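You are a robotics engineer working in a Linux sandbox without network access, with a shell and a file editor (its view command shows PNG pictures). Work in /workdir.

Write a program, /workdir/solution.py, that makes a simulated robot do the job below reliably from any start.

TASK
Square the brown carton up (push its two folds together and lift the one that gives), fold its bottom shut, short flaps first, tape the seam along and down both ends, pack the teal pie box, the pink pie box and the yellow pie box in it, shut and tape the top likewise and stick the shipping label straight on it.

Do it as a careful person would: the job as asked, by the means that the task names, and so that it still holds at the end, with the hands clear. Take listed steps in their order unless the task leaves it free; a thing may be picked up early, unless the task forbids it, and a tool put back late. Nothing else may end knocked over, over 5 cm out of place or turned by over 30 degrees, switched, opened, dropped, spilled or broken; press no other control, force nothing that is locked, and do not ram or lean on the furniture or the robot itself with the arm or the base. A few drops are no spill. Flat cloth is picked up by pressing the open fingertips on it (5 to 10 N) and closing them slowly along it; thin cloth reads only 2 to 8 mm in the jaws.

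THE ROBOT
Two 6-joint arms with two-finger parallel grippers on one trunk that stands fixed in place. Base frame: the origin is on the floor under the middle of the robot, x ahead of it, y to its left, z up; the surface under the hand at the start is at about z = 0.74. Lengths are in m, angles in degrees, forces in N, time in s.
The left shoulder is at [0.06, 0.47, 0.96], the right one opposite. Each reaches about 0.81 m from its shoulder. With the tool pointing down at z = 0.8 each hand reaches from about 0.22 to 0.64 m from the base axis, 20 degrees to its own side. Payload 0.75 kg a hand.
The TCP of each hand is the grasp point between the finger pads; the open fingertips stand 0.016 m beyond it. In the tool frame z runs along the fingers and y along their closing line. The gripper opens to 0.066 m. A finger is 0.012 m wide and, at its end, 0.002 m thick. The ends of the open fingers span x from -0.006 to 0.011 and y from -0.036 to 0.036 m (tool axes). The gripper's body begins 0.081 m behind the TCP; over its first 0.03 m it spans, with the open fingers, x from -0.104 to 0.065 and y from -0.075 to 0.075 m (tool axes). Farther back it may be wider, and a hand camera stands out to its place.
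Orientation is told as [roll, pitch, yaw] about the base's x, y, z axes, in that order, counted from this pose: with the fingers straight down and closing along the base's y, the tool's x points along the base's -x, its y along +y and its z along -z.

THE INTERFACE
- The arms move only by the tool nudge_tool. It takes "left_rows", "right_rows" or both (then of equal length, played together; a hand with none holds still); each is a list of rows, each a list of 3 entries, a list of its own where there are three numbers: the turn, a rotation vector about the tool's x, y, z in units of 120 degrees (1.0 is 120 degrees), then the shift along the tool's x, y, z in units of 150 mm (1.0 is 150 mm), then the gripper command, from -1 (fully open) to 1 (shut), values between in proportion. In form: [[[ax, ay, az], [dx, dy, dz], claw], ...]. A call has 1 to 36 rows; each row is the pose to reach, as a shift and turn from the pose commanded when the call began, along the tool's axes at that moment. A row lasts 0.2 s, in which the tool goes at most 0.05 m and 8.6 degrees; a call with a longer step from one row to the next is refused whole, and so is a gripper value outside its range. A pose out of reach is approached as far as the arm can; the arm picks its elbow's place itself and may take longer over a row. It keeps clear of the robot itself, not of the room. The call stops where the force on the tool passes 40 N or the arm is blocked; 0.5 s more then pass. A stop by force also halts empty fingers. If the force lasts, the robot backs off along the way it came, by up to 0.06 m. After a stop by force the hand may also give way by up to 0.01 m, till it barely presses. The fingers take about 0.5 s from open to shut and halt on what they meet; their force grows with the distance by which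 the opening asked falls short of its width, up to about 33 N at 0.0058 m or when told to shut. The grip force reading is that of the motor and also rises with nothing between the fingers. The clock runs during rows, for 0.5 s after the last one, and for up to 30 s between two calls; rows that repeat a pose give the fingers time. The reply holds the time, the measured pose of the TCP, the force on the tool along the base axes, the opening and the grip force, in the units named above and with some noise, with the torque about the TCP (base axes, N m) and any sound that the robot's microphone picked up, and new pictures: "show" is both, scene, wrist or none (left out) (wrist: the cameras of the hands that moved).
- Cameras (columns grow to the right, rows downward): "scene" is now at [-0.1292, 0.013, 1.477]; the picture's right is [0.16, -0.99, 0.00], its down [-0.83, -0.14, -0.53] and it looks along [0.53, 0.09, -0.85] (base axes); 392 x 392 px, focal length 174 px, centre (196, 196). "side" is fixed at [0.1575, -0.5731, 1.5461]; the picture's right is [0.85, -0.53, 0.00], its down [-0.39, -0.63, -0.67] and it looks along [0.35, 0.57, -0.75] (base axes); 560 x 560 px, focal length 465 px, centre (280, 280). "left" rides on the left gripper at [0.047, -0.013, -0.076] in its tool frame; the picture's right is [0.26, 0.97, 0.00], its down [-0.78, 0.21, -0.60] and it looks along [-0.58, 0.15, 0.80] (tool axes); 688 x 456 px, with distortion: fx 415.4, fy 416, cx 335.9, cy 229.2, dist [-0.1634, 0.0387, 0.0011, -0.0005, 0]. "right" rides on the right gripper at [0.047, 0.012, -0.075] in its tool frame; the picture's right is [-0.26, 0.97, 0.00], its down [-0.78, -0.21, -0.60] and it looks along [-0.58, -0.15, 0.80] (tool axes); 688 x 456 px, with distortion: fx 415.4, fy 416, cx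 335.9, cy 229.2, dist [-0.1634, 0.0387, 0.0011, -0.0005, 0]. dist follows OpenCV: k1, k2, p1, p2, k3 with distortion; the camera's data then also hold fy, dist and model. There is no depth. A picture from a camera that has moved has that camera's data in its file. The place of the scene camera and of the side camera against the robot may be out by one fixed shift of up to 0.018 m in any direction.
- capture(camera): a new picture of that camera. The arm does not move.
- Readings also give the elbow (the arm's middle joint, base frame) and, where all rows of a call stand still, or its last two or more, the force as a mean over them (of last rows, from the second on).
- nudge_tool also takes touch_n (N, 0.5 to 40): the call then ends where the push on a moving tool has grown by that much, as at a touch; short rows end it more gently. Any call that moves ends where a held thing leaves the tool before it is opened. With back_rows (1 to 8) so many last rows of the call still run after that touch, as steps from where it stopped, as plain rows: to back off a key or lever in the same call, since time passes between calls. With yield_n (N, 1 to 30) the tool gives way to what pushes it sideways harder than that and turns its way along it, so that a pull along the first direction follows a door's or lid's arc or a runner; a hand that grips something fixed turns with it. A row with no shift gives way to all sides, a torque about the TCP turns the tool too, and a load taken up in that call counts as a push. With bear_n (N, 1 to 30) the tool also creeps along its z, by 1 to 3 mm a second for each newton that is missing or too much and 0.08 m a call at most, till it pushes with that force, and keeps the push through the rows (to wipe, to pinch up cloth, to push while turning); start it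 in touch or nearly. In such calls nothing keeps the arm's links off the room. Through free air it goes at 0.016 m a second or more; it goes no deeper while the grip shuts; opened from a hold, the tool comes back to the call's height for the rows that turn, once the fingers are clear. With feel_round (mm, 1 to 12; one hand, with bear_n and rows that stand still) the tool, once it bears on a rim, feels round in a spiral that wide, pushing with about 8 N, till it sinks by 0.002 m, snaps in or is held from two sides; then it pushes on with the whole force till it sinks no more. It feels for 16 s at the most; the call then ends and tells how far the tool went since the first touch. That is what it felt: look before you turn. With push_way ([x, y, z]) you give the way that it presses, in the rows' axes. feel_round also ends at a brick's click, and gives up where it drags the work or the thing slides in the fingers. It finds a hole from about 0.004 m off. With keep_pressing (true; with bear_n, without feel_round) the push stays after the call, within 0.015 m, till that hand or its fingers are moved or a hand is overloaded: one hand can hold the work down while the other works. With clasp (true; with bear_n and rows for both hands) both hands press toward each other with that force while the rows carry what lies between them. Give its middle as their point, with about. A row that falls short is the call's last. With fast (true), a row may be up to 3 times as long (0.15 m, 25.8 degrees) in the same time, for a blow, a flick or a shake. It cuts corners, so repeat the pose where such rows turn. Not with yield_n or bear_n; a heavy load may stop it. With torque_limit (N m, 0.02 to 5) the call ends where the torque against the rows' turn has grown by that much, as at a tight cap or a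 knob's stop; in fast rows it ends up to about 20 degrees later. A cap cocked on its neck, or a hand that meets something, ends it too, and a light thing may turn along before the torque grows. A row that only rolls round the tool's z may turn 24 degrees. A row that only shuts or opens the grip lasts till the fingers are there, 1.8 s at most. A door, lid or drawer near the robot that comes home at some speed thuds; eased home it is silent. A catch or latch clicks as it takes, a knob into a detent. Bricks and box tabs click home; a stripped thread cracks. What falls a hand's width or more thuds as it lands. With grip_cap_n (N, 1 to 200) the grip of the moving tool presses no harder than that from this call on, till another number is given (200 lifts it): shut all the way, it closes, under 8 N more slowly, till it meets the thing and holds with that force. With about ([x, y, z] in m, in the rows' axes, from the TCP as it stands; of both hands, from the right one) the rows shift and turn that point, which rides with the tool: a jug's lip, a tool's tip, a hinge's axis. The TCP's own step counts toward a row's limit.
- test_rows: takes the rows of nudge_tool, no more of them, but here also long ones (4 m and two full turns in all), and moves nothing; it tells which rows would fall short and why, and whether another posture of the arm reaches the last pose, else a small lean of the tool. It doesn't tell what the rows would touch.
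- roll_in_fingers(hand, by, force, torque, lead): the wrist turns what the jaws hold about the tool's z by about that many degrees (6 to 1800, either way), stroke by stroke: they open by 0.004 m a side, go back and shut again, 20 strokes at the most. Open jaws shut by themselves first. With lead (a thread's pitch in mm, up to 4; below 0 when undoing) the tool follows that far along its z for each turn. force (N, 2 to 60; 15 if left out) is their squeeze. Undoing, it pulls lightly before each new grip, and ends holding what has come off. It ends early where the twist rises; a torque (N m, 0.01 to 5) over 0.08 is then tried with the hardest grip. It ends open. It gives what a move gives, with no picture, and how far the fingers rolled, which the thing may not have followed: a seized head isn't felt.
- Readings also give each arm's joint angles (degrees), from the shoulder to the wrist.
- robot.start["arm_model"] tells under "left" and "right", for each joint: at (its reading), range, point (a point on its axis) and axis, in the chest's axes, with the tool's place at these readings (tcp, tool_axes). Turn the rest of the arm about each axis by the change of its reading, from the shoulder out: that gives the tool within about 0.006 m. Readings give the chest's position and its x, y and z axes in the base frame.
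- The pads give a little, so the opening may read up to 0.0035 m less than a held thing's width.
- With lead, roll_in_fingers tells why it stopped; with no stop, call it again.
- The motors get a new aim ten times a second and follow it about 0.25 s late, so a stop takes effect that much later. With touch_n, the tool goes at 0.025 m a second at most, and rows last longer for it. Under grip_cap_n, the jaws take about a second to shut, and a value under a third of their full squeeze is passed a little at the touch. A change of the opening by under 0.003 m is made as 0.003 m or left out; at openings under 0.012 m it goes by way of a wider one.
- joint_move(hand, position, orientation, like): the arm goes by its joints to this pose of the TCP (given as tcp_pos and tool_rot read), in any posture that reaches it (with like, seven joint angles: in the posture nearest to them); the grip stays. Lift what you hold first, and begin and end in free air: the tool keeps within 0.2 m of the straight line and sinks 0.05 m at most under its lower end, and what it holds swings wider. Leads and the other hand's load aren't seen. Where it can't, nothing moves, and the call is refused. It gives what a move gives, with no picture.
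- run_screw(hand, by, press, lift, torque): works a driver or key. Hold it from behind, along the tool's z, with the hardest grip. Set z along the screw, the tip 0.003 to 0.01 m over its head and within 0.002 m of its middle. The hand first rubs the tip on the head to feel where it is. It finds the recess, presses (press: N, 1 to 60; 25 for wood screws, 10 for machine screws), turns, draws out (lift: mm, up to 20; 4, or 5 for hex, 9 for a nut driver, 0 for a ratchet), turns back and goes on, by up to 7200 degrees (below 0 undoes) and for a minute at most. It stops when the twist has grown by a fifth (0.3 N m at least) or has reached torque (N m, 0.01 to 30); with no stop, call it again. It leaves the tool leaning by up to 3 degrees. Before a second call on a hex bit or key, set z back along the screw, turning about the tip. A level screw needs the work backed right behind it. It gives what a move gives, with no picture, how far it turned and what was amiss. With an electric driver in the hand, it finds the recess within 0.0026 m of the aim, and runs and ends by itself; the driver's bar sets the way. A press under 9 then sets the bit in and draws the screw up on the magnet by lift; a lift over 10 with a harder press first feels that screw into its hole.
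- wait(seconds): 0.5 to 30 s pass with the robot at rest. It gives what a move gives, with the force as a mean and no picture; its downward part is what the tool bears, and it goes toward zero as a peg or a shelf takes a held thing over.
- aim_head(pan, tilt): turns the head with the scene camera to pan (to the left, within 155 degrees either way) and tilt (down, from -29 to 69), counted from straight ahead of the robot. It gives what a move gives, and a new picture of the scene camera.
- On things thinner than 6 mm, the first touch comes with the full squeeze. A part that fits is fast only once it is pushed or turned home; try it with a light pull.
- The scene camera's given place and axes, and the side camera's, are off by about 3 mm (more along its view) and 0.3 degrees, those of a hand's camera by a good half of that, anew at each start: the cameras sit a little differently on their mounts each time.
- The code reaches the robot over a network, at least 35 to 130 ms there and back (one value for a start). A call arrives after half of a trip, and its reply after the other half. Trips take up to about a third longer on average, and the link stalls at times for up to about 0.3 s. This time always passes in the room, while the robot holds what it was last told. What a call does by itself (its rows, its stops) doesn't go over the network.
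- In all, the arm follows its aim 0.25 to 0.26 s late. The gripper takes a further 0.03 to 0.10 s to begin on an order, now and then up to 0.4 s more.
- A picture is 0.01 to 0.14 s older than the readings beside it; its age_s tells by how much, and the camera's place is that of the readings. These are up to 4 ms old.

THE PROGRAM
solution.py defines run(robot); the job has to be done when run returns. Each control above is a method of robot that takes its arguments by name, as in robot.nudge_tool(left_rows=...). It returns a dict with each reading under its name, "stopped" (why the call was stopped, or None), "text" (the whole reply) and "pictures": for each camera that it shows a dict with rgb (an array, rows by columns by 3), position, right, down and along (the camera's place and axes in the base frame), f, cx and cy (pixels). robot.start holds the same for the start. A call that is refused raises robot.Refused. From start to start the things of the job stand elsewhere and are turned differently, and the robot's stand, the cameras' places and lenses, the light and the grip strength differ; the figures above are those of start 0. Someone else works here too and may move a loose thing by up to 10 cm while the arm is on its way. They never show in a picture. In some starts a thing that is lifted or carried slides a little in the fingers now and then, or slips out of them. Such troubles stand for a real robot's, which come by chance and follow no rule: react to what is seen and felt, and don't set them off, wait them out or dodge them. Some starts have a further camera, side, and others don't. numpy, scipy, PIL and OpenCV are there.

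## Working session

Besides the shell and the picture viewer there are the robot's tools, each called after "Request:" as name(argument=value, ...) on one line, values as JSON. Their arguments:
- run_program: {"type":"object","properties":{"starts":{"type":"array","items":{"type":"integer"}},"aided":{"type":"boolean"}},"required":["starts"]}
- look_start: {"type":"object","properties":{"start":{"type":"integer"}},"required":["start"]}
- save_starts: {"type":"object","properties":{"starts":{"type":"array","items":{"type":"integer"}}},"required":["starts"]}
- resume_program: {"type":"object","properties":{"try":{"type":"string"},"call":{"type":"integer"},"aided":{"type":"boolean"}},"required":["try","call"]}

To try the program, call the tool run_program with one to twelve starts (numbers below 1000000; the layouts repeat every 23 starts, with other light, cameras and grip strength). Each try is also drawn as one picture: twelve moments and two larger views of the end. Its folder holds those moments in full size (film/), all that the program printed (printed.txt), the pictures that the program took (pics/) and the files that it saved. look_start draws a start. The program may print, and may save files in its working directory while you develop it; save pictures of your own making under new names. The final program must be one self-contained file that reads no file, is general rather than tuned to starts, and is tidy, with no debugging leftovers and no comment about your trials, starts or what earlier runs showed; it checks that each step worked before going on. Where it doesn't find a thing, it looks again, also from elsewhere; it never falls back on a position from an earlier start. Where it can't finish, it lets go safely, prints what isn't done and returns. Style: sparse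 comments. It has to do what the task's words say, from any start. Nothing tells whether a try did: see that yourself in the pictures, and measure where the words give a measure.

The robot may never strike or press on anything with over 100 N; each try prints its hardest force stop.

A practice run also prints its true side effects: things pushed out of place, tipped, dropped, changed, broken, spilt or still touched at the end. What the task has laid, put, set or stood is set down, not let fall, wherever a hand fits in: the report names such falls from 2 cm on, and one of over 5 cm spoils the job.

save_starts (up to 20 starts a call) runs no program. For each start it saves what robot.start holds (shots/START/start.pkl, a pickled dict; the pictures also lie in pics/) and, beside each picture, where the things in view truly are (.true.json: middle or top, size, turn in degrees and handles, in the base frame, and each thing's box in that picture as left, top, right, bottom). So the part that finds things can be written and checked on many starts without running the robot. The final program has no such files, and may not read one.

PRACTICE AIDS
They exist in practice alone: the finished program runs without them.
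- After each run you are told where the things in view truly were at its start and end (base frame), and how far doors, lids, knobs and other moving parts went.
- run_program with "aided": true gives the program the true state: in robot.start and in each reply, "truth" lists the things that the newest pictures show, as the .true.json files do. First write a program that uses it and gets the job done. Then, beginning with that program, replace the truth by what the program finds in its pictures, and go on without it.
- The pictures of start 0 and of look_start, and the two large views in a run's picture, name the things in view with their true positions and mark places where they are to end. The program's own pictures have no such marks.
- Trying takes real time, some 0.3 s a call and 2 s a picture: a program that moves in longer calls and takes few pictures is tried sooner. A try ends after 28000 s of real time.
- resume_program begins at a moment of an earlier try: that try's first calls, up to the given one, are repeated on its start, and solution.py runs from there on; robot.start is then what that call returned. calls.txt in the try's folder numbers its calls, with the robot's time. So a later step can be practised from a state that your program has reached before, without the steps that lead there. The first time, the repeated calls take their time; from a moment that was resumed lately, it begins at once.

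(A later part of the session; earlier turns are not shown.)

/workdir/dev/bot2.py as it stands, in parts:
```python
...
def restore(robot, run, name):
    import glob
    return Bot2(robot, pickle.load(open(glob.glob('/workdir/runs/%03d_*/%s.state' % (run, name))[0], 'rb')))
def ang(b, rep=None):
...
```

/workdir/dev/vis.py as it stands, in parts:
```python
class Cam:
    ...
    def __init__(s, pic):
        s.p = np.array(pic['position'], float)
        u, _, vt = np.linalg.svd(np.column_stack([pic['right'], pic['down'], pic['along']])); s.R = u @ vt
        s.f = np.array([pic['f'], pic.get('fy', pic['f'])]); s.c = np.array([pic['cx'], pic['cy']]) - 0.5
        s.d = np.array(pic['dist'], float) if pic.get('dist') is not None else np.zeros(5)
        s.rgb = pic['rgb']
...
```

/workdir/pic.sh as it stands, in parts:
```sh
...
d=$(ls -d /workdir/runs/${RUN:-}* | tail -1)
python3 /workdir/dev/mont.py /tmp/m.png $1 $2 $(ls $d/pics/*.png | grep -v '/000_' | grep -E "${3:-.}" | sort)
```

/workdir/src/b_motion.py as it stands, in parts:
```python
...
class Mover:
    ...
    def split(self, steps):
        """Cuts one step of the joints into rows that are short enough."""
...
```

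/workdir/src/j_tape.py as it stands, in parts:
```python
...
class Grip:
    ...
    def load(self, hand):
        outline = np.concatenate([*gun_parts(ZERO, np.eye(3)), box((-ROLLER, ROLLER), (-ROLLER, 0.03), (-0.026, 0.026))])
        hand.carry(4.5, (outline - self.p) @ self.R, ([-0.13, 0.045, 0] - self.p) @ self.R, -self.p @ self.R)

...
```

Request:
run_program(starts=[106,107,108,109,112,113])

```text
start 106: the program ran to its end; ended at 1187 s after 689 calls; force stops 0; side effects: none; picture: runs/102_start106/film.png
truly, at the start (base frame, m): brown carton middle [0.42, -0.09, 0.742], turned -118.0 degrees; pie box middle [0.486, 0.222, 0.762], turned 103.0 degrees; brown carton inside top [0.381, -0.069, 0.818], turned -118.0 degrees; pie box middle [0.408, 0.204, 0.762], turned 103.0 degrees; pie box middle [0.33, 0.186, 0.762], turned 103.0 degrees; shipping label middle [0.625, 0.117, 0.815], turned -68.0 degrees; brown carton left bottom flap middle [0.359, -0.024, 0.748], turned to 0.0 degrees (shut 90.0, open 0.0); brown carton front bottom flap middle [0.342, -0.049, 0.742], turned to 0.0 degrees (shut 90.0, open 0.0); brown carton left wall middle [0.434, -0.063, 0.748], turned to 2.0 degrees (shut 90.0, open 0.0); brown carton back bottom flap middle [0.272, -0.182, 0.751], turned to 0.0 degrees (shut 90.0, open 0.0); brown carton back wall middle [0.351, -0.223, 0.751], turned to 178.0 degrees (shut 90.0, open 0.0); brown carton left top flap middle [0.51, -0.103, 0.748], turned to 0.0 degrees (shut 90.0, open 0.0); brown carton front top flap middle [0.499, -0.131, 0.742], turned to 0.0 degrees (shut 90.0, open 0.0); brown carton right bottom flap middle [0.262, -0.21, 0.744], turned to -0.0 degrees (shut 90.0, open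 0.0); order tray middle [0.408, 0.204, 0.745], turned 13.0 degrees; brown carton right wall middle [0.337, -0.25, 0.744], turned to 2.0 degrees (shut 90.0, open 0.0)
truly, at the end (base frame, m): brown carton middle [0.359, -0.182, 0.792], turned 152.0 degrees; pie box middle [0.458, -0.148, 0.765], turned 63.0 degrees; brown carton inside top [0.395, -0.115, 0.748], turned 152.0 degrees; pie box middle [0.329, -0.08, 0.765], turned 64.0 degrees; pie box middle [0.393, -0.116, 0.762], turned 62.0 degrees; shipping label middle [0.41, -0.079, 0.845], turned -121.0 degrees; red tape gun middle [0.472, -0.512, 0.773], turned 14.0 degrees; tool tray middle [0.472, -0.511, 0.745], turned -75.0 degrees; brown carton front top flap middle [0.377, -0.149, 0.843], turned to 90.2 degrees (shut 90.0, open 0.0); brown carton left top flap middle [0.452, -0.147, 0.839], turned to 90.0 degrees (shut 90.0, open 0.0); order tray middle [0.408, 0.204, 0.745], turned 13.0 degrees; brown carton left wall middle [0.487, -0.163, 0.792], turned to 87.4 degrees (shut 90.0, open 0.0); brown carton right top flap middle [0.333, -0.079, 0.839], turned to 90.0 degrees (shut 90.0, open 0.0); brown carton back top flap middle [0.408, -0.078, 0.843], turned to 90.3 degrees (shut 90.0, open 0.0)
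truly, parts that move: brown carton left bottom flap turns from 90 (shut) to 0 (open) degrees: 0 at the start, 0 to 124.1 on the way, 89.7 at the end; brown carton front bottom flap turns from 90 (shut) to 0 (open) degrees: 0 at the start, -0.6 to 90.3 on the way, 90 at the end; brown carton left wall turns from 90 (shut) to 0 (open) degrees: 2 at the start, 2 to 125.3 on the way, 87.4 at the end; brown carton back bottom flap turns from 90 (shut) to 0 (open) degrees: 0 at the start, -1.6 to 90.3 on the way, 90 at the end; brown carton back wall turns from 90 (shut) to 0 (open) degrees: 178 at the start, 54.7 to 178 on the way, 92.6 at the end; brown carton left top flap turns from 90 (shut) to 0 (open) degrees: 0 at the start, 0 to 126.3 on the way, 90 at the end; brown carton front top flap turns from 90 (shut) to 0 (open) degrees: 0 at the start, -50.6 to 90.3 on the way, 90.2 at the end; brown carton right bottom flap turns from 90 (shut) to 0 (open) degrees: -0 at the start, -0 to 106.3 on the way, 89.7 at the end
The carton is packed, taped and labelled.

start 107: the program ran to its end; ended at 1407 s after 834 calls; force stops 0; side effects: none; picture: runs/102_start107/film.png
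truly, at the start (base frame, m): brown carton middle [0.394, -0.13, 0.742], turned -44.0 degrees; pie box middle [0.454, 0.217, 0.762], turned 93.0 degrees; brown carton inside top [0.363, -0.162, 0.818], turned -44.0 degrees; pie box middle [0.375, 0.213, 0.762], turned 93.0 degrees; pie box middle [0.295, 0.208, 0.762], turned 93.0 degrees; shipping label middle [0.557, 0.175, 0.815], turned -90.0 degrees; brown carton left wall middle [0.373, -0.109, 0.748], turned to 2.0 degrees (shut 90.0, open 0.0); order tray middle [0.375, 0.213, 0.745], turned 3.0 degrees; brown carton left bottom flap middle [0.314, -0.17, 0.748], turned to 0.0 degrees (shut 90.0, open 0.0); label feeder middle [0.583, 0.175, 0.777], turned -90.0 degrees; brown carton left top flap middle [0.432, -0.048, 0.748], turned to 0.0 degrees (shut 90.0, open 0.0); brown carton front bottom flap middle [0.333, -0.194, 0.742], turned to 0.0 degrees (shut 90.0, open 0.0); brown carton front top flap middle [0.456, -0.067, 0.742], turned to 0.0 degrees (shut 90.0, open 0.0); brown carton back wall middle [0.502, -0.235, 0.751], turned to 178.0 degrees (shut 90.0, open 0.0); brown carton back bottom flap middle [0.44, -0.298, 0.751], turned to 0.0 degrees (shut 90.0, open 0.0); brown carton back top flap middle [0.564, -0.171, 0.751], turned to 0.0 degrees (shut 90.0, open 0.0)
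truly, at the end (base frame, m): brown carton middle [0.358, -0.183, 0.792], turned 151.0 degrees; pie box middle [0.455, -0.155, 0.765], turned 56.0 degrees; brown carton inside top [0.396, -0.116, 0.748], turned 151.0 degrees; pie box middle [0.328, -0.074, 0.765], turned 64.0 degrees; pie box middle [0.392, -0.112, 0.762], turned 61.0 degrees; shipping label middle [0.41, -0.081, 0.845], turned -119.0 degrees; red tape gun middle [0.438, -0.567, 0.773], turned -3.0 degrees; tool tray middle [0.434, -0.567, 0.745], turned -93.0 degrees; brown carton front top flap middle [0.377, -0.149, 0.843], turned to 90.2 degrees (shut 90.0, open 0.0); brown carton left top flap middle [0.452, -0.149, 0.839], turned to 90.0 degrees (shut 90.0, open 0.0); order tray middle [0.375, 0.213, 0.745], turned 3.0 degrees; brown carton left wall middle [0.486, -0.166, 0.792], turned to 87.4 degrees (shut 90.0, open 0.0); brown carton back top flap middle [0.409, -0.079, 0.843], turned to 90.3 degrees (shut 90.0, open 0.0); brown carton right top flap middle [0.334, -0.079, 0.839], turned to 90.0 degrees (shut 90.0, open 0.0)
truly, parts that move: brown carton left wall turns from 90 (shut) to 0 (open) degrees: 2 at the start, 2 to 125.2 on the way, 87.4 at the end; brown carton left bottom flap turns from 90 (shut) to 0 (open) degrees: 0 at the start, 0 to 129.1 on the way, 89.7 at the end; brown carton left top flap turns from 90 (shut) to 0 (open) degrees: 0 at the start, 0 to 128.7 on the way, 90 at the end; brown carton front bottom flap turns from 90 (shut) to 0 (open) degrees: 0 at the start, -0.5 to 90.3 on the way, 90 at the end; brown carton front top flap turns from 90 (shut) to 0 (open) degrees: 0 at the start, -50 to 90.3 on the way, 90.2 at the end; brown carton back wall turns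 from 90 (shut) to 0 (open) degrees: 178 at the start, 54.8 to 178 on the way, 92.6 at the end; brown carton back bottom flap turns from 90 (shut) to 0 (open) degrees: 0 at the start, -1.6 to 90.3 on the way, 90 at the end; brown carton back top flap turns from 90 (shut) to 0 (open) degrees: 0 at the start, -1.6 to 90.3 on the way, 90.3 at the end
Trouble: the tape is not complete.
The carton is packed, taped and labelled.

start 108: the program ran to its end; ended at 1244 s after 725 calls; force stops 0; side effects: none; picture: runs/102_start108/film.png
truly, at the start (base frame, m): brown carton middle [0.477, -0.13, 0.742], turned -89.0 degrees; pie box middle [0.314, 0.187, 0.762], turned -101.0 degrees; brown carton inside top [0.433, -0.13, 0.818], turned -89.0 degrees; pie box middle [0.392, 0.172, 0.762], turned -101.0 degrees; pie box middle [0.471, 0.158, 0.762], turned -101.0 degrees; shipping label middle [0.607, 0.113, 0.815], turned -108.0 degrees; order tray middle [0.392, 0.172, 0.745], turned 169.0 degrees; brown carton left bottom flap middle [0.392, -0.101, 0.748], turned to 0.0 degrees (shut 90.0, open 0.0); brown carton front bottom flap middle [0.389, -0.131, 0.742], turned to 0.0 degrees (shut 90.0, open 0.0); brown carton left wall middle [0.477, -0.1, 0.748], turned to 2.0 degrees (shut 90.0, open 0.0); brown carton back bottom flap middle [0.39, -0.281, 0.751], turned to 0.0 degrees (shut 90.0, open 0.0); brown carton right bottom flap middle [0.395, -0.311, 0.744], turned to -0.0 degrees (shut 90.0, open 0.0); label feeder middle [0.632, 0.105, 0.777], turned -108.0 degrees; brown carton back wall middle [0.479, -0.28, 0.751], turned to 178.0 degrees (shut 90.0, open 0.0); brown carton left top flap middle [0.562, -0.099, 0.748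], turned to 0.0 degrees (shut 90.0, open 0.0); brown carton front top flap middle [0.566, -0.129, 0.742], turned to 0.0 degrees (shut 90.0, open 0.0)
truly, at the end (base frame, m): brown carton middle [0.36, -0.179, 0.792], turned 151.0 degrees; pie box middle [0.459, -0.149, 0.765], turned -121.0 degrees; brown carton inside top [0.397, -0.111, 0.748], turned 151.0 degrees; pie box middle [0.326, -0.075, 0.765], turned -114.0 degrees; pie box middle [0.393, -0.111, 0.762], turned -119.0 degrees; shipping label middle [0.407, -0.078, 0.845], turned -119.0 degrees; red tape gun middle [0.446, -0.544, 0.773], turned -20.0 degrees; tool tray middle [0.446, -0.539, 0.745], turned -108.0 degrees; brown carton front top flap middle [0.378, -0.145, 0.843], turned to 90.2 degrees (shut 90.0, open 0.0); brown carton left top flap middle [0.453, -0.144, 0.839], turned to 90.0 degrees (shut 90.0, open 0.0); brown carton left wall middle [0.488, -0.161, 0.792], turned to 87.4 degrees (shut 90.0, open 0.0); order tray middle [0.392, 0.172, 0.745], turned 169.0 degrees; brown carton right top flap middle [0.334, -0.076, 0.839], turned to 90.0 degrees (shut 90.0, open 0.0); brown carton back top flap middle [0.409, -0.074, 0.843], turned to 90.3 degrees (shut 90.0, open 0.0)
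truly, parts that move: brown carton left bottom flap turns from 90 (shut) to 0 (open) degrees: 0 at the start, 0 to 119.7 on the way, 89.7 at the end; brown carton front bottom flap turns from 90 (shut) to 0 (open) degrees: 0 at the start, -1.7 to 90.3 on the way, 90 at the end; brown carton left wall turns from 90 (shut) to 0 (open) degrees: 2 at the start, 2 to 124 on the way, 87.4 at the end; brown carton back bottom flap turns from 90 (shut) to 0 (open) degrees: 0 at the start, -1.6 to 90.3 on the way, 90 at the end; brown carton right bottom flap turns from 90 (shut) to 0 (open) degrees: -0 at the start, -0 to 107.8 on the way, 89.7 at the end; brown carton back wall turns from 90 (shut) to 0 (open) degrees: 178 at the start, 56 to 178 on the way, 92.6 at the end; brown carton left top flap turns from 90 (shut) to 0 (open) degrees: 0 at the start, 0 to 128.5 on the way, 90 at the end; brown carton front top flap turns from 90 (shut) to 0 (open) degrees: 0 at the start, -50.3 to 90.3 on the way, 90.2 at the end
Trouble: the yellow pie box has been moved.
The carton is packed, taped and labelled.

start 109: the program ran to its end; ended at 1219 s after 713 calls; force stops 0; side effects: none; picture: runs/102_start109/film.png
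truly, at the start (base frame, m): brown carton middle [0.454, -0.095, 0.742], turned -94.0 degrees; pie box middle [0.512, 0.239, 0.762], turned 83.0 degrees; brown carton inside top [0.409, -0.092, 0.818], turned -94.0 degrees; pie box middle [0.432, 0.248, 0.762], turned 83.0 degrees; pie box middle [0.353, 0.257, 0.762], turned 83.0 degrees; shipping label middle [0.615, 0.063, 0.815], turned -91.0 degrees; brown carton left bottom flap middle [0.371, -0.059, 0.748], turned to 0.0 degrees (shut 90.0, open 0.0); brown carton front bottom flap middle [0.365, -0.089, 0.742], turned to 0.0 degrees (shut 90.0, open 0.0); brown carton left wall middle [0.456, -0.065, 0.748], turned to 2.0 degrees (shut 90.0, open 0.0); brown carton back bottom flap middle [0.356, -0.239, 0.751], turned to 0.0 degrees (shut 90.0, open 0.0); brown carton back wall middle [0.444, -0.244, 0.751], turned to 178.0 degrees (shut 90.0, open 0.0); brown carton left top flap middle [0.541, -0.07, 0.748], turned to 0.0 degrees (shut 90.0, open 0.0); brown carton front top flap middle [0.543, -0.1, 0.742], turned to 0.0 degrees (shut 90.0, open 0.0); order tray middle [0.432, 0.248, 0.745], turned -7.0 degrees; brown carton back top flap middle [0.533, -0.25, 0.751], turned to 0.0 degrees (shut 90.0, open 0.0); label feeder middle [0.641, 0.063, 0.777], turned -91.0 degrees
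truly, at the end (base frame, m): brown carton middle [0.352, -0.181, 0.792], turned 149.0 degrees; pie box middle [0.452, -0.156, 0.765], turned 55.0 degrees; brown carton inside top [0.392, -0.115, 0.748], turned 149.0 degrees; pie box middle [0.324, -0.074, 0.765], turned 64.0 degrees; pie box middle [0.393, -0.112, 0.762], turned 59.0 degrees; shipping label middle [0.407, -0.082, 0.845], turned -122.0 degrees; red tape gun middle [0.493, -0.517, 0.773], turned -24.0 degrees; tool tray middle [0.482, -0.51, 0.745], turned -113.0 degrees; brown carton front top flap middle [0.372, -0.148, 0.843], turned to 90.2 degrees (shut 90.0, open 0.0); brown carton left top flap middle [0.448, -0.15, 0.839], turned to 90.0 degrees (shut 90.0, open 0.0); order tray middle [0.432, 0.248, 0.745], turned -7.0 degrees; brown carton left wall middle [0.481, -0.169, 0.792], turned to 87.5 degrees (shut 90.0, open 0.0); brown carton back top flap middle [0.407, -0.079, 0.843], turned to 90.3 degrees (shut 90.0, open 0.0); brown carton right top flap middle [0.332, -0.076, 0.839], turned to 90.0 degrees (shut 90.0, open 0.0)
truly, parts that move: brown carton left bottom flap turns from 90 (shut) to 0 (open) degrees: 0 at the start, 0 to 123.1 on the way, 89.7 at the end; brown carton front bottom flap turns from 90 (shut) to 0 (open) degrees: 0 at the start, -1.4 to 90.3 on the way, 90 at the end; brown carton left wall turns from 90 (shut) to 0 (open) degrees: 2 at the start, 2 to 129.9 on the way, 87.5 at the end; brown carton back bottom flap turns from 90 (shut) to 0 (open) degrees: 0 at the start, -7.8 to 90.3 on the way, 90 at the end; brown carton back wall turns from 90 (shut) to 0 (open) degrees: 178 at the start, 50.2 to 178 on the way, 92.5 at the end; brown carton left top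 flap turns from 90 (shut) to 0 (open) degrees: 0 at the start, -13.4 to 126.2 on the way, 90 at the end; brown carton front top flap turns from 90 (shut) to 0 (open) degrees: 0 at the start, -50.3 to 90.3 on the way, 90.2 at the end; brown carton back top flap turns from 90 (shut) to 0 (open) degrees: 0 at the start, -7.3 to 90.4 on the way, 90.3 at the end
The carton is packed, taped and labelled.

start 112: the program ran to its end; ended at 1202 s after 720 calls; force stops 0; side effects: none; picture: runs/102_start112/film.png
truly, at the start (base frame, m): brown carton middle [0.488, -0.084, 0.742], turned -112.0 degrees; pie box middle [0.43, 0.125, 0.762], turned 0.0 degrees; brown carton inside top [0.447, -0.068, 0.818], turned -112.0 degrees; pie box middle [0.43, 0.205, 0.762], turned 0.0 degrees; pie box middle [0.43, 0.285, 0.762], turned 0.0 degrees; shipping label middle [0.62, 0.16, 0.815], turned -90.0 degrees; brown carton back bottom flap middle [0.349, -0.19, 0.751], turned to 0.0 degrees (shut 90.0, open 0.0); brown carton front bottom flap middle [0.406, -0.051, 0.742], turned to 0.0 degrees (shut 90.0, open 0.0); brown carton back wall middle [0.431, -0.223, 0.751], turned to 178.0 degrees (shut 90.0, open 0.0); brown carton left bottom flap middle [0.421, -0.024, 0.748], turned to 0.0 degrees (shut 90.0, open 0.0); brown carton right bottom flap middle [0.341, -0.219, 0.744], turned to -0.0 degrees (shut 90.0, open 0.0); brown carton left wall middle [0.499, -0.057, 0.748], turned to 2.0 degrees (shut 90.0, open 0.0); brown carton right wall middle [0.42, -0.251, 0.744], turned to 2.0 degrees (shut 90.0, open 0.0); brown carton back top flap middle [0.513, -0.257, 0.751], turned to 0.0 degrees (shut 90.0, open 0.0); brown carton front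 top flap middle [0.57, -0.118, 0.742], turned to 0.0 degrees (shut 90.0, open 0.0); brown carton left top flap middle [0.578, -0.089, 0.748], turned to 0.0 degrees (shut 90.0, open 0.0)
truly, at the end (base frame, m): brown carton middle [0.356, -0.184, 0.792], turned 150.0 degrees; pie box middle [0.448, -0.164, 0.765], turned 57.0 degrees; brown carton inside top [0.395, -0.118, 0.748], turned 150.0 degrees; pie box middle [0.328, -0.076, 0.765], turned 64.0 degrees; pie box middle [0.393, -0.117, 0.762], turned 60.0 degrees; shipping label middle [0.41, -0.083, 0.845], turned -121.0 degrees; red tape gun middle [0.5, -0.467, 0.773], turned 1.0 degrees; tool tray middle [0.5, -0.47, 0.745], turned -90.0 degrees; brown carton front top flap middle [0.375, -0.151, 0.843], turned to 90.2 degrees (shut 90.0, open 0.0); brown carton left top flap middle [0.45, -0.153, 0.839], turned to 90.0 degrees (shut 90.0, open 0.0); order tray middle [0.43, 0.205, 0.745], turned -90.0 degrees; brown carton left wall middle [0.484, -0.17, 0.792], turned to 87.4 degrees (shut 90.0, open 0.0); brown carton back top flap middle [0.409, -0.082, 0.843], turned to 90.3 degrees (shut 90.0, open 0.0); brown carton right top flap middle [0.334, -0.08, 0.839], turned to 90.0 degrees (shut 90.0, open 0.0)
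truly, parts that move: brown carton back bottom flap turns from 90 (shut) to 0 (open) degrees: 0 at the start, -1.6 to 90.3 on the way, 90 at the end; brown carton front bottom flap turns from 90 (shut) to 0 (open) degrees: 0 at the start, -1.5 to 90.3 on the way, 90 at the end; brown carton back wall turns from 90 (shut) to 0 (open) degrees: 178 at the start, 55.8 to 178 on the way, 92.6 at the end; brown carton left bottom flap turns from 90 (shut) to 0 (open) degrees: 0 at the start, -0.5 to 124.9 on the way, 89.7 at the end; brown carton right bottom flap turns from 90 (shut) to 0 (open) degrees: -0 at the start, -0 to 107.7 on the way, 89.7 at the end; brown carton left wall turns from 90 (shut) to 0 (open) degrees: 2 at the start, 2 to 124.2 on the way, 87.4 at the end; brown carton right wall turns from 90 (shut) to 0 (open) degrees: 2 at the start, 2 to 124.2 on the way, 87.4 at the end; brown carton back top flap turns from 90 (shut) to 0 (open) degrees: 0 at the start, -1.8 to 90.3 on the way, 90.3 at the end
The carton is packed, taped and labelled.

start 113: the program ran to its end; ended at 1268 s after 712 calls; force stops 0; side effects: none; picture: runs/102_start113/film.png
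truly, at the start (base frame, m): brown carton middle [0.465, -0.065, 0.742], turned -90.0 degrees; pie box middle [0.43, 0.125, 0.762], turned 0.0 degrees; brown carton inside top [0.42, -0.065, 0.818], turned -90.0 degrees; pie box middle [0.43, 0.205, 0.762], turned 0.0 degrees; pie box middle [0.43, 0.285, 0.762], turned 0.0 degrees; shipping label middle [0.62, 0.16, 0.815], turned -90.0 degrees; brown carton left bottom flap middle [0.38, -0.035, 0.748], turned to 0.0 degrees (shut 90.0, open 0.0); brown carton front bottom flap middle [0.376, -0.065, 0.742], turned to 0.0 degrees (shut 90.0, open 0.0); brown carton left wall middle [0.465, -0.035, 0.748], turned to 2.0 degrees (shut 90.0, open 0.0); brown carton back bottom flap middle [0.376, -0.215, 0.751], turned to 0.0 degrees (shut 90.0, open 0.0); order tray middle [0.43, 0.205, 0.745], turned -90.0 degrees; brown carton back wall middle [0.465, -0.215, 0.751], turned to 178.0 degrees (shut 90.0, open 0.0); brown carton left top flap middle [0.55, -0.035, 0.748], turned to 0.0 degrees (shut 90.0, open 0.0); brown carton front top flap middle [0.554, -0.065, 0.742], turned to 0.0 degrees (shut 90.0, open 0.0); label feeder middle [0.646, 0.16, 0.777], turned -90.0 degrees; brown carton back top flap middle [0.554, -0.215, 0.751], turned to 0.0 degrees (shut 90.0, open 0.0)
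truly, at the end (base frame, m): brown carton middle [0.347, -0.181, 0.792], turned 148.0 degrees; pie box middle [0.441, -0.16, 0.765], turned 56.0 degrees; brown carton inside top [0.387, -0.115, 0.748], turned 148.0 degrees; pie box middle [0.323, -0.075, 0.765], turned 62.0 degrees; pie box middle [0.384, -0.114, 0.762], turned 58.0 degrees; shipping label middle [0.402, -0.081, 0.845], turned -121.0 degrees; red tape gun middle [0.5, -0.471, 0.773], turned 0.0 degrees; tool tray middle [0.5, -0.47, 0.745], turned -90.0 degrees; brown carton front top flap middle [0.367, -0.148, 0.843], turned to 90.2 degrees (shut 90.0, open 0.0); brown carton left top flap middle [0.443, -0.151, 0.839], turned to 90.0 degrees (shut 90.0, open 0.0); brown carton left wall middle [0.476, -0.17, 0.792], turned to 87.9 degrees (shut 90.0, open 0.0); order tray middle [0.43, 0.205, 0.745], turned -90.0 degrees; brown carton back top flap middle [0.403, -0.08, 0.843], turned to 90.3 degrees (shut 90.0, open 0.0); brown carton right top flap middle [0.327, -0.077, 0.839], turned to 90.0 degrees (shut 90.0, open 0.0)
truly, parts that move: brown carton left bottom flap turns from 90 (shut) to 0 (open) degrees: 0 at the start, 0 to 118.3 on the way, 89.7 at the end; brown carton front bottom flap turns from 90 (shut) to 0 (open) degrees: 0 at the start, -0.9 to 90.3 on the way, 90 at the end; brown carton left wall turns from 90 (shut) to 0 (open) degrees: 2 at the start, 2 to 123.1 on the way, 87.9 at the end; brown carton back bottom flap turns from 90 (shut) to 0 (open) degrees: 0 at the start, -1.6 to 90.3 on the way, 90 at the end; brown carton back wall turns from 90 (shut) to 0 (open) degrees: 178 at the start, 56.9 to 178 on the way, 92.1 at the end; brown carton left top flap turns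 from 90 (shut) to 0 (open) degrees: 0 at the start, 0 to 129.1 on the way, 90 at the end; brown carton front top flap turns from 90 (shut) to 0 (open) degrees: 0 at the start, -50.2 to 90.3 on the way, 90.2 at the end; brown carton back top flap turns from 90 (shut) to 0 (open) degrees: 0 at the start, -2.7 to 90.3 on the way, 90.3 at the end
The carton is packed, taped and labelled.
```

```bash
cd /workdir && python3 dev/fin.py 102; cat runs/102_start107/printed.txt
```

```text
Trouble: the tape is not complete.
The carton is packed, taped and labelled.
```

View /tmp/m.png

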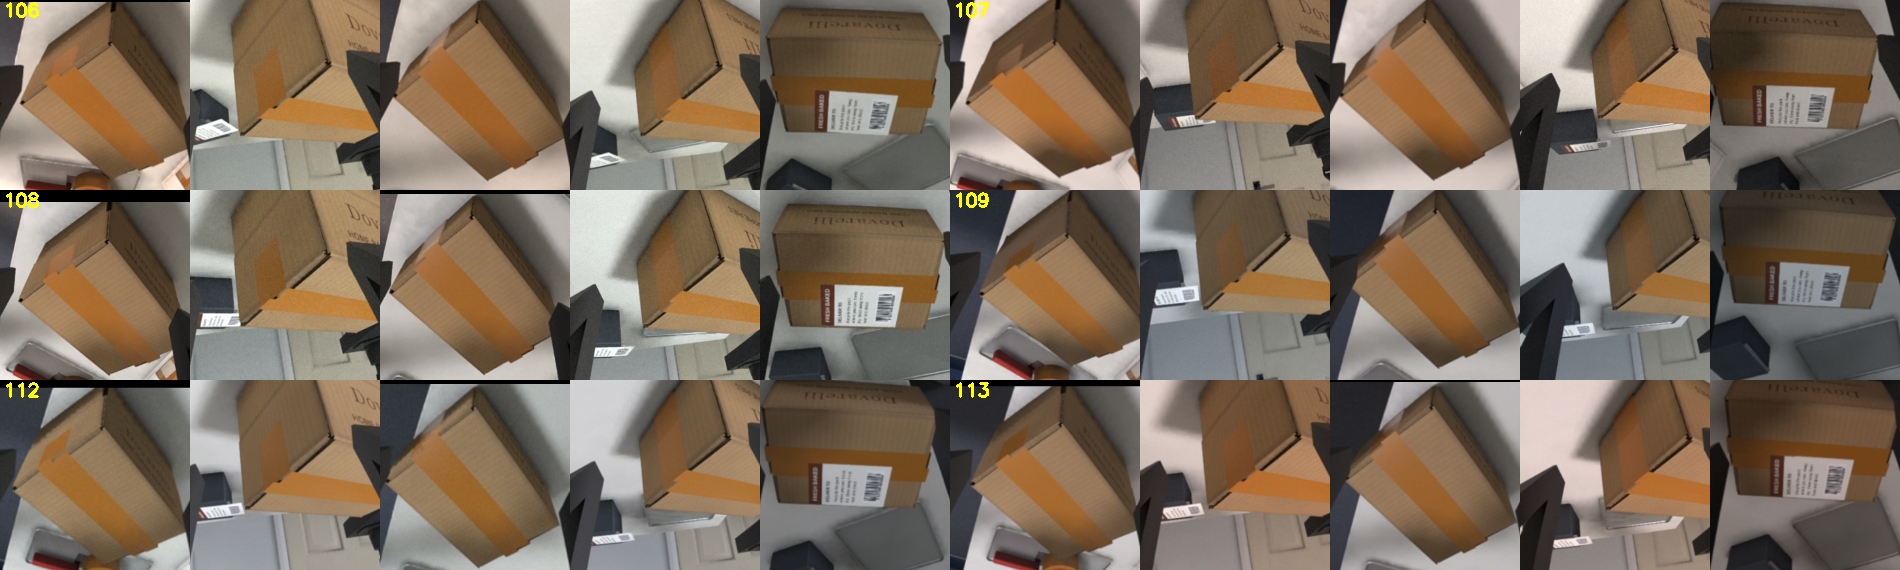

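```bash
cd /workdir && cat > dev/fin2.py <<'EOF'
# fin2.py RUN_startS: all tape checks of one try, larger
import sys,glob,json,cv2,numpy as np
S=300
def crop(f,p,half):
    j=json.load(open(f[:-3]+'json')); d=np.array(p)-j['position']; z=d@j['along']; F=j.get('f') or j['fx']
    u,v=j['cx']+F*(d@j['right'])/z,j['cy']+F*(d@j['down'])/z; k=S/2/(F*half/z); im=cv2.imread(f)
    im=cv2.warpAffine(cv2.GaussianBlur(im,(0,0),.6),np.array([[k,0,S/2-k*u],[0,k,S/2-k*v]]),(S,S)).astype(float)
    im=np.clip(im*120/np.median(im[S//4:-S//4,S//4:-S//4]),0,255).astype('u1'); cv2.putText(im,f.split('/')[-1][:-4],(3,16),0,.5,(0,255,255),1); return im
rows=[]
for a in sys.argv[1:]:
    d='/workdir/runs/'+a
    P=sorted(glob.glob(d+'/pics/*.png'),key=lambda f:int(f.split('/')[-1].split('_')[0])); N=[f.split('_')[-1][0:2] for f in P]
    J=lambda i:json.load(open(P[i][:-3]+'json'))
    T=[i for i in range(3,len(P)) if N[i-3:i+1]==['sc','le','ri','ri'] and J(i)['position'][1]>-.42 and J(i)['position'][2]<1.13 and J(i)['position'][0]>.5]
    zs=[J(i)['position'][2] for i in T]; I=[]
    for i,zz in zip(T,zs):
        z=.915 if zz>min(zs)+.035 else .842; I+=[crop(P[i-2],(.33,-.07,z-.02),.1),crop(P[i],(.49,-.165,z-.02),.1)]
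    rows.append(np.hstack((I+[I[0]*0]*6)[:6]))
cv2.imwrite('/tmp/m.png',np.vstack(rows))
EOF
python3 dev/fin2.py 102_start107 102_start109 102_start113; sed -n '/^def tape_seen/,/^def shut_and_tape/p' src/j_tape.py | head -5; grep -n "^def \|^class " src/j_tape.py
```

```text
6:class Grip:
28:def on_gun(gun, along, z=GUN_LEVEL):
33:def on_handle(gun, roll, lean, along=-0.189, over=0.0):
38:def handle_tilts(bot, gun):
48:def holds_gun(bot):
52:def take_gun(bot):
80:def measure_grip(bot):
91:def handle_ends(view):
105:def find_fallen_gun(bot):
131:def by_handle_end(nose, yaw, side, rise, lean, roll=0):
137:def topple_gun(bot, end, yaw):
147:def hoist_gun(bot, end, yaw, side):
174:def lower_gun(bot):
190:def gun_is_home(bot, middle, yaw):
198:def check_gun(bot):
203:def recover_gun(bot):
220:def return_gun(bot, grip=Grip()):
240:def fetch_gun(bot, tries=3):
257:def steadying(carton, down=0.0):
261:def run_tape(bot, grip):
305:def taped(bot):
322:def shut_and_tape(bot):
```

View /tmp/m.png

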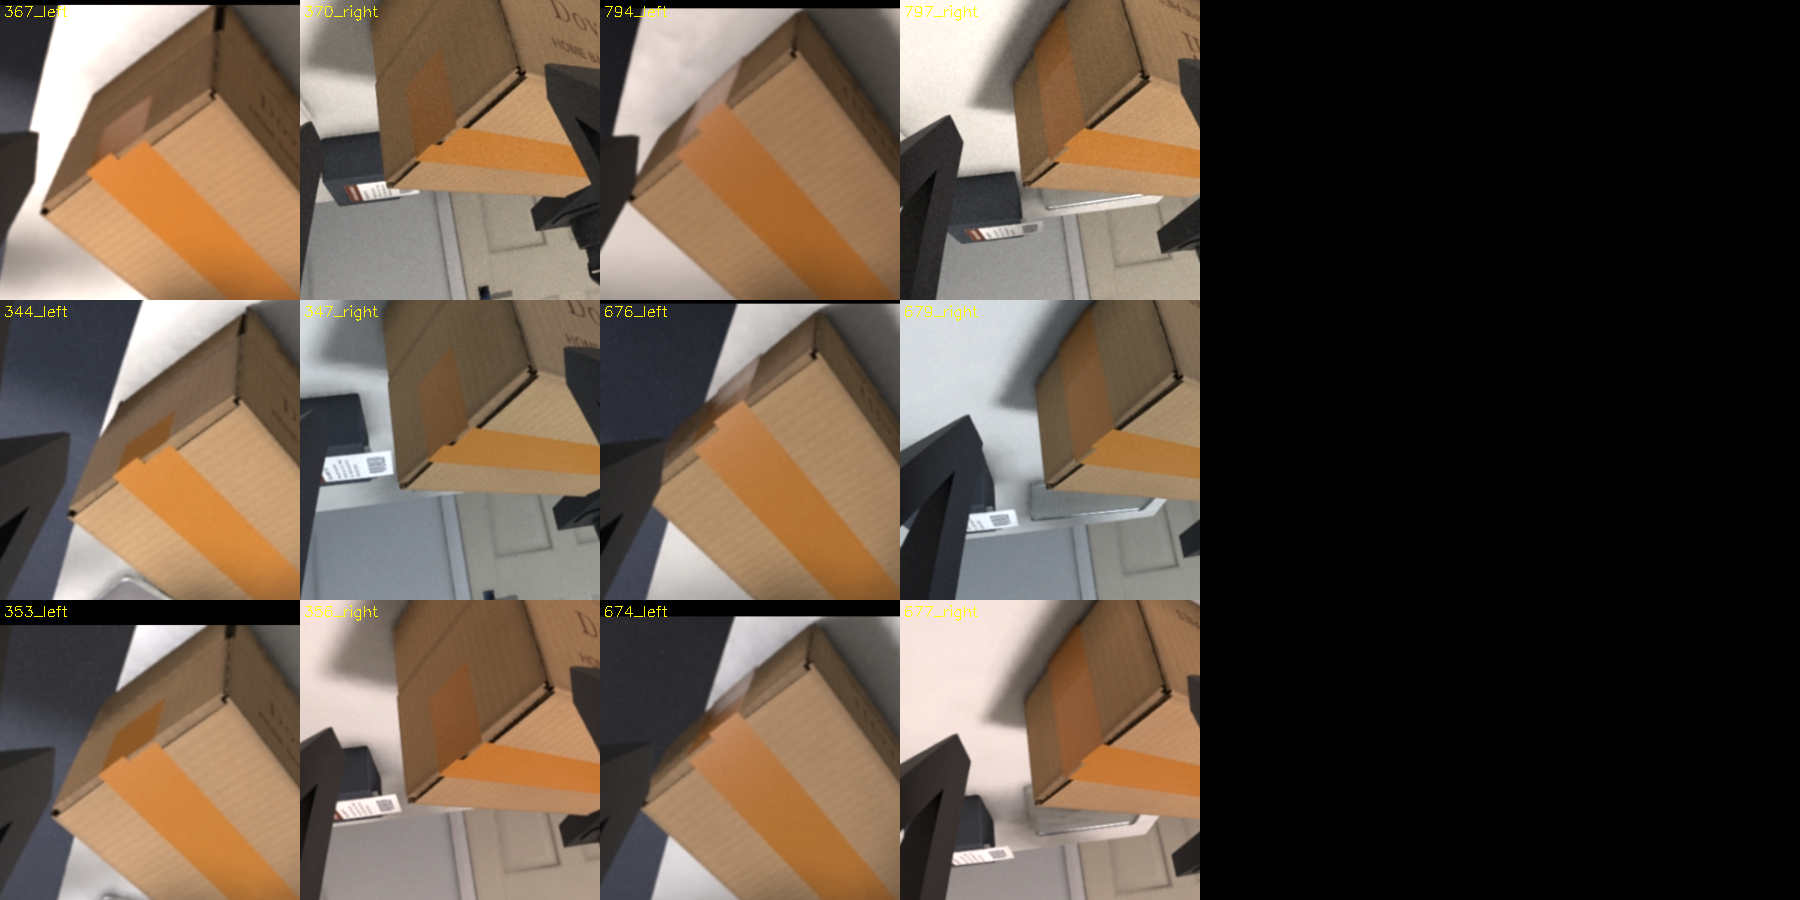

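```bash
cd /workdir && sed -n 1,90p src/j_tape.py; sed -n 240,345p src/j_tape.py; ls runs/102_start107/pics/*.png | xargs -n1 basename | sort -n | awk -F_ '$1>600' | tr '\n' ' '
```

```text
# ---------------------------------------------------------------- taping

ROLLER = 0.012


class Grip:
    """How the gun sits in the right hand: the fingers' pitch, and the TCP's place along and over the handle."""

    def __init__(self, pitch=55, along=-0.191, over=-0.002):
        self.values = pitch, along, over
        self.R, self.p = from_rpy((0, -pitch, 0)) @ about(Z, 180), np.array([along, 0.033, over])

    def parts(self, aim):
        axes = aim.R @ self.R.T
        return gun_parts(aim.p - axes @ self.p, axes.T)

    def load(self, hand):
        outline = np.concatenate([*gun_parts(ZERO, np.eye(3)), box((-ROLLER, ROLLER), (-ROLLER, 0.03), (-0.026, 0.026))])
        hand.carry(4.5, (outline - self.p) @ self.R, ([-0.13, 0.045, 0] - self.p) @ self.R, -self.p @ self.R)

    def rolling(self, carton, along, height, lean, F=ZERO):
        """The roller's middle over the seam, with the handle leaning ahead."""
        forward, ahead = -Z * cos(lean) - carton.a * sin(lean), carton.a * cos(lean) - Z * sin(lean)
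        axes = np.column_stack([forward, -ahead, -carton.far])
        return Aim(carton.at(along, 0, height) + axes @ self.p, axes @ self.R, 0, F)


def on_gun(gun, along, z=GUN_LEVEL):
    """A point on the line of the lying gun's handle."""
    return np.r_[gun[:2], z] + about(Z, gun[2]) @ [along, 0.033, 0]


def on_handle(gun, roll, lean, along=-0.189, over=0.0):
    R = about(Z, gun[2]) @ about(X, roll) @ from_rpy((0, -lean, 0)) @ about(Z, 180)
    return Aim(on_gun(gun, along, GUN_LEVEL + over), R, 0.04)


def handle_tilts(bot, gun):
    """The fingers' tilts across and along the handle that keep the wrist off its limits and its straight posture."""
    def merit(tilts):
        aim = on_handle(gun, *tilts)
        ease = bot.right.ease([aim.back(by) for by in (0.08, 0.04, 0)] + [aim.up(by) for by in (0.04, 0.08, 0.12)])
        return min(ease, 0.46) - 0.003 * tilts[0] + 0.004 * tilts[1]

    return max(((roll, lean) for roll in (-12, -6, 0, 6, 12) for lean in (25, 20, 15, 10)), key=merit)


def holds_gun(bot):
    return bot.right.w == 0 and 0.017 < bot.right.width < 0.032


def take_gun(bot):
    """Lifts the gun with a grip that lets its nose swing down, which keeps the wrist bent while taping."""
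    for _ in range(3):
        find_gun(bot)
        tilts = handle_tilts(bot, bot.gun)
        aim = on_handle(bot.gun, *tilts)
        bot.travel('right', aim.back(0.1).opened(0.066), [aim.back(0.05), aim, aim.up(0.04), aim.up(0.08), aim.up(0.12)])
        closer = fit(lying_gun, bot.gun, (0.006, 0.006, 2), [bot.view('right')], BROWN, (0.012, 0.006, 0.003))
        if closer.match > 0.4:
            bot.gun = closer.values
            break
    else:
        raise Trouble('the tape gun was not seen from close by')
    aim = on_handle(bot.gun, *tilts)
    bot.go(right=aim.back(0.05))
    bot.go(step=0.015, hold=1, right=aim)
    bot.settle('right', within=0.002)
    bot.grip('right', 0, 4, grip_cap_n=19)
    need(holds_gun(bot), 'the fingers missed the handle of the tape gun')
    if bot.gun_home is None or norm(on_gun(bot.gun, -0.1445) - on_gun(bot.gun_home, -0.1445)) > 0.035:
        bot.gun_home = bot.gun
    bot.lay_gun_back = return_gun
    del bot.things['gun']
    Grip().load(bot.right)
    bot.go(step=0.012, hold=4, right=bot.right.aim.up(0.15))
    bot.grip('right', 0, 2, grip_cap_n=200)


def measure_grip(bot):
    """The cameras tell where the gun has come to rest in the fingers."""
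    views = [bot.view('right'), bot.view('scene')]
    views[0].hidden *= 0
    found = fit(lambda values: Grip(*values).parts(bot.right.now), Grip().values, (8, 0.008, 0.006), views, RED,
                (0.03, 0.015, 0.008, 0.004, 0.002))
    pitch, _, over = found.values
    need(found.match > 0.35 and 40 < pitch < 62 and abs(over) < 0.01, 'the tape gun sits badly in the fingers')
    return Grip(*found.values)


def fetch_gun(bot, tries=3):
    """Brings the gun over the carton while the left hand stays where it is; returns how it sits in the fingers."""
    course = [Grip().rolling(bot.carton, *key)
              for key in ((-0.14, 0.035, 0), (-0.12, -0.05, -12), (0, 0.015, 10), (0.12, -0.05, 60))]
    holding = bot.left.aim
    try:
        take_gun(bot)
        bot.travel('right', course[0], course)
        bot.settle('right', limit=0.03)
        return measure_grip(bot)
    except Trouble as trouble:
        return_gun(bot)
        need(tries > 1 and not bot.lay_gun_back, str(trouble))
        bot.go(left=holding)
        return fetch_gun(bot, tries - 1)


def steadying(carton, down=0.0):
    return tip(carton.at(0.03, 0.058, 0.005), leaning(48, carton.yaw + 102, True), 0.05, -down * Z)


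def run_tape(bot, grip):
    """Rolls up one end, along the seam and down the other end; the corners are rounded in the air."""
    carton = bot.carton
    wall, top = LONG / 2 + BOARD + ROLLER, BOARD / 2 + ROLLER
    roller = partial(grip.rolling, carton)

    def roll_end(end, start, stop, lean):
        """The gun twists in the fingers as it is pressed on; the wrist makes up for that."""
        force, holding = -4.4 * end * carton.a, bot.left.aim
        first, last = (roller(end * wall, height, lean, force) for height in (start, stop))
        twist = spin(np.copysign(0.07, np.cross(first.R[:, 2], first.R @ bot.right.point) @ force))
        first, last = (replace(aim, R=aim.R @ twist) for aim in (first, last))
        low = first.up(-0.008)
        bot.go(step=0.015, right=low.pushing().moved(0.022 * end * carton.a))
        bot.settle('right', limit=0.03)
        bot.go(step=0.004, hold=1, right=low.pushing(0.3 * force), left=holding.pushing(holding.F - 0.5 * force))
        [inward] = bot.touch(right=low.up(-bot.right.beyond(first)[2]))
        bot.go(step=0.004, hold=2, right=last.moved(inward))
        bot.go(turn=3, hold=1, right=roller(end * (wall + 0.005), stop, lean), left=holding)

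    bot.go(right=roller(-wall - 0.02, -0.01, -5))
    leans = [lean for lean in (-12, -9, -6) if bot.right.reaches(roller(-wall - 0.005, -0.008, lean), 0.3)]
    roll_end(-1, -0.054, -0.008, min(leans, default=-3))
    bot.go(step=0.008, right=roller(-wall - 0.006, top + 0.014, 0))
    bot.go(step=0.008, right=roller(-0.097, top + 0.012, 0))
    bot.settle('right', limit=0.03)
    [down] = bot.touch(right=roller(-0.097, top, 0, -5 * Z))
    force = 0.4 * carton.a - 5.3 * Z
    bot.go(step=0.006, turn=3, right=roller(0, top, 10, force).moved(down))
    bot.withdraw(0.015, left=0.015 * Z)
    bot.go(left=steadying(carton).up(0.03))
    bot.go(left=steadying(carton))
    bot.go(hold=1, left=steadying(carton, 10))
    bot.go(step=0.006, hold=1, right=roller(0.098, top, 10, force).moved(down))
    bot.go(right=roller(0.1, top + 0.008, 10).moved(down))
    bot.go(step=0.008, turn=5, right=roller(wall + 0.014, top + 0.006, 58).moved(down))
    roll_end(1, -0.014, -0.06, 62)
    away = [(0.005, -0.06, 62), (0.015, -0.058, 55), (0.03, -0.056, 40), (0.055, -0.04, 30), (0.07, 0, 25),
            (0.07, 0.04, 25), (0.04, 0.09, 20)]
    bot.follow(right=sweep_of(lambda out, *rest: roller(wall + out, *rest), away, 0.01, 3))
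    bot.withdraw(0.03, left=0.02 * Z)
    bot.go(left=bot.left.aim.moved(0.06 * Z + 0.12 * heading(carton.yaw - 60)), right=roller(0.05, 0.13, 10))


def taped(bot):
    """Looks whether the tape holds the flaps and runs along the whole seam and down both ends."""
    views = look(bot, *HANDS)
    carton = bot.carton
    if max(carton.flaps[FAR], carton.flaps[NEAR]) < 75:
        return False
    bot.face('right', carton.at(-LONG / 2, 0, -0.03), 0.25, 70, 32)
    views.append(bot.view('right'))
    spots = [(carton.at(along, 0, BOARD / 2), Z) for along in np.linspace(-0.093, 0.093, 19)]
    spots += [(carton.at(end * (LONG / 2 + BOARD), 0, -down), end * carton.a)
              for end in (-1, 1) for down in (0.014, 0.028, 0.042)]
    if not all(any(view.stripe(TAPE, *spot, carton.far) for view in views) for spot in spots):
        return False
    bot.carton = carton.with_flaps(90, 90, 90, 90)
    return True


def shut_and_tape(bot):
    if not bot.carton.shut:
        shut_long_flaps(bot)
    elif taped(bot):
        return
    else:
        hold_flaps(bot)
        look(bot, 'right')
    grip = fetch_gun(bot)
    grip.load(bot.right)
    try:
        still_there(bot)
        run_tape(bot, grip)
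    finally:
        return_gun(bot, grip)
    need(taped(bot), 'the tape is not complete')


607_scene.png 608_left.png 621_scene.png 622_right.png 624_right.png 626_right.png 638_right.png 639_scene.png 640_scene.png 684_right.png 687_scene.png 688_left.png 689_right.png 692_scene.png 693_left.png 694_right.png 696_scene.png 711_scene.png 712_left.png 725_scene.png 726_right.png 728_right.png 730_right.png 741_right.png 742_scene.png 743_scene.png 790_right.png 793_scene.png 794_left.png 795_right.png 797_right.png 800_scene.png 801_left.png 802_right.png 804_left.png 814_scene.png 815_right.png 817_scene.png 840_scene.png 841_left.png 842_right.png 868_scene.png 869_left.png 870_right.png 
```

```bash
cd /workdir && python3 - <<'EOF'
import cv2,numpy as np
d='runs/102_start107/pics/'
I=[]
for n in '638_right 639_scene 687_scene 688_left 689_right 741_right'.split():
    im=cv2.imread(d+n+'.png'); im=cv2.resize(im,(600,400)) if 'scene' not in n else cv2.resize(im[90:290,60:360],(600,400)); cv2.putText(im,n,(3,16),0,.6,(0,255,255),2); I.append(im)
cv2.imwrite('/tmp/m.png',np.vstack([np.hstack(I[:3]),np.hstack(I[3:])]))
EOF
sed -n '600,660p' runs/102_start107/calls.txt | cut -c1-200
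```

```text
600 994.4 s nudge_tool
601 995.4 s nudge_tool
602 995.5 s capture
603 995.5 s capture
604 995.7 s capture
605 996.7 s nudge_tool
606 998.2 s nudge_tool
607 999.2 s nudge_tool
608 1000.1 s nudge_tool
609 1002.1 s nudge_tool
610 1003.3 s nudge_tool
611 1006.8 s nudge_tool
612 1008.2 s nudge_tool
613 1010.4 s nudge_tool
614 1011.7 s nudge_tool
615 1012.7 s nudge_tool
616 1014.6 s nudge_tool
617 1019.6 s nudge_tool
618 1021.2 s nudge_tool
619 1021.9 s nudge_tool
620 1022.7 s nudge_tool
621 1027.0 s nudge_tool
622 1027.8 s nudge_tool
623 1030.3 s nudge_tool
624 1034.5 s nudge_tool
625 1035.7 s nudge_tool
626 1041.2 s nudge_tool
627 1042.6 s nudge_tool
628 1043.6 s nudge_tool
629 1044.5 s nudge_tool
630 1046.5 s nudge_tool
631 1047.6 s nudge_tool
632 1050.6 s nudge_tool
633 1052.0 s nudge_tool
634 1058.6 s nudge_tool
635 1060.2 s nudge_tool
636 1060.9 s nudge_tool
637 1061.8 s nudge_tool
638 1063.4 s nudge_tool
639 1071.3 s nudge_tool
640 1073.8 s nudge_tool
641 1074.8 s nudge_tool
642 1078.2 s nudge_tool
643 1079.7 s nudge_tool
644 1081.1 s nudge_tool
645 1082.8 s nudge_tool
646 1089.7 s nudge_tool
647 1089.7 s capture
648 1093.0 s nudge_tool
649 1097.2 s nudge_tool
650 1097.2 s capture
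651 1097.3 s capture
652 1097.4 s capture
653 1099.0 s nudge_tool
654 1100.0 s nudge_tool
655 1100.1 s capture
656 1100.1 s capture
657 1100.2 s capture
658 1107.6 s nudge_tool
659 1107.6 s capture
660 1108.4 s nudge_tool
```

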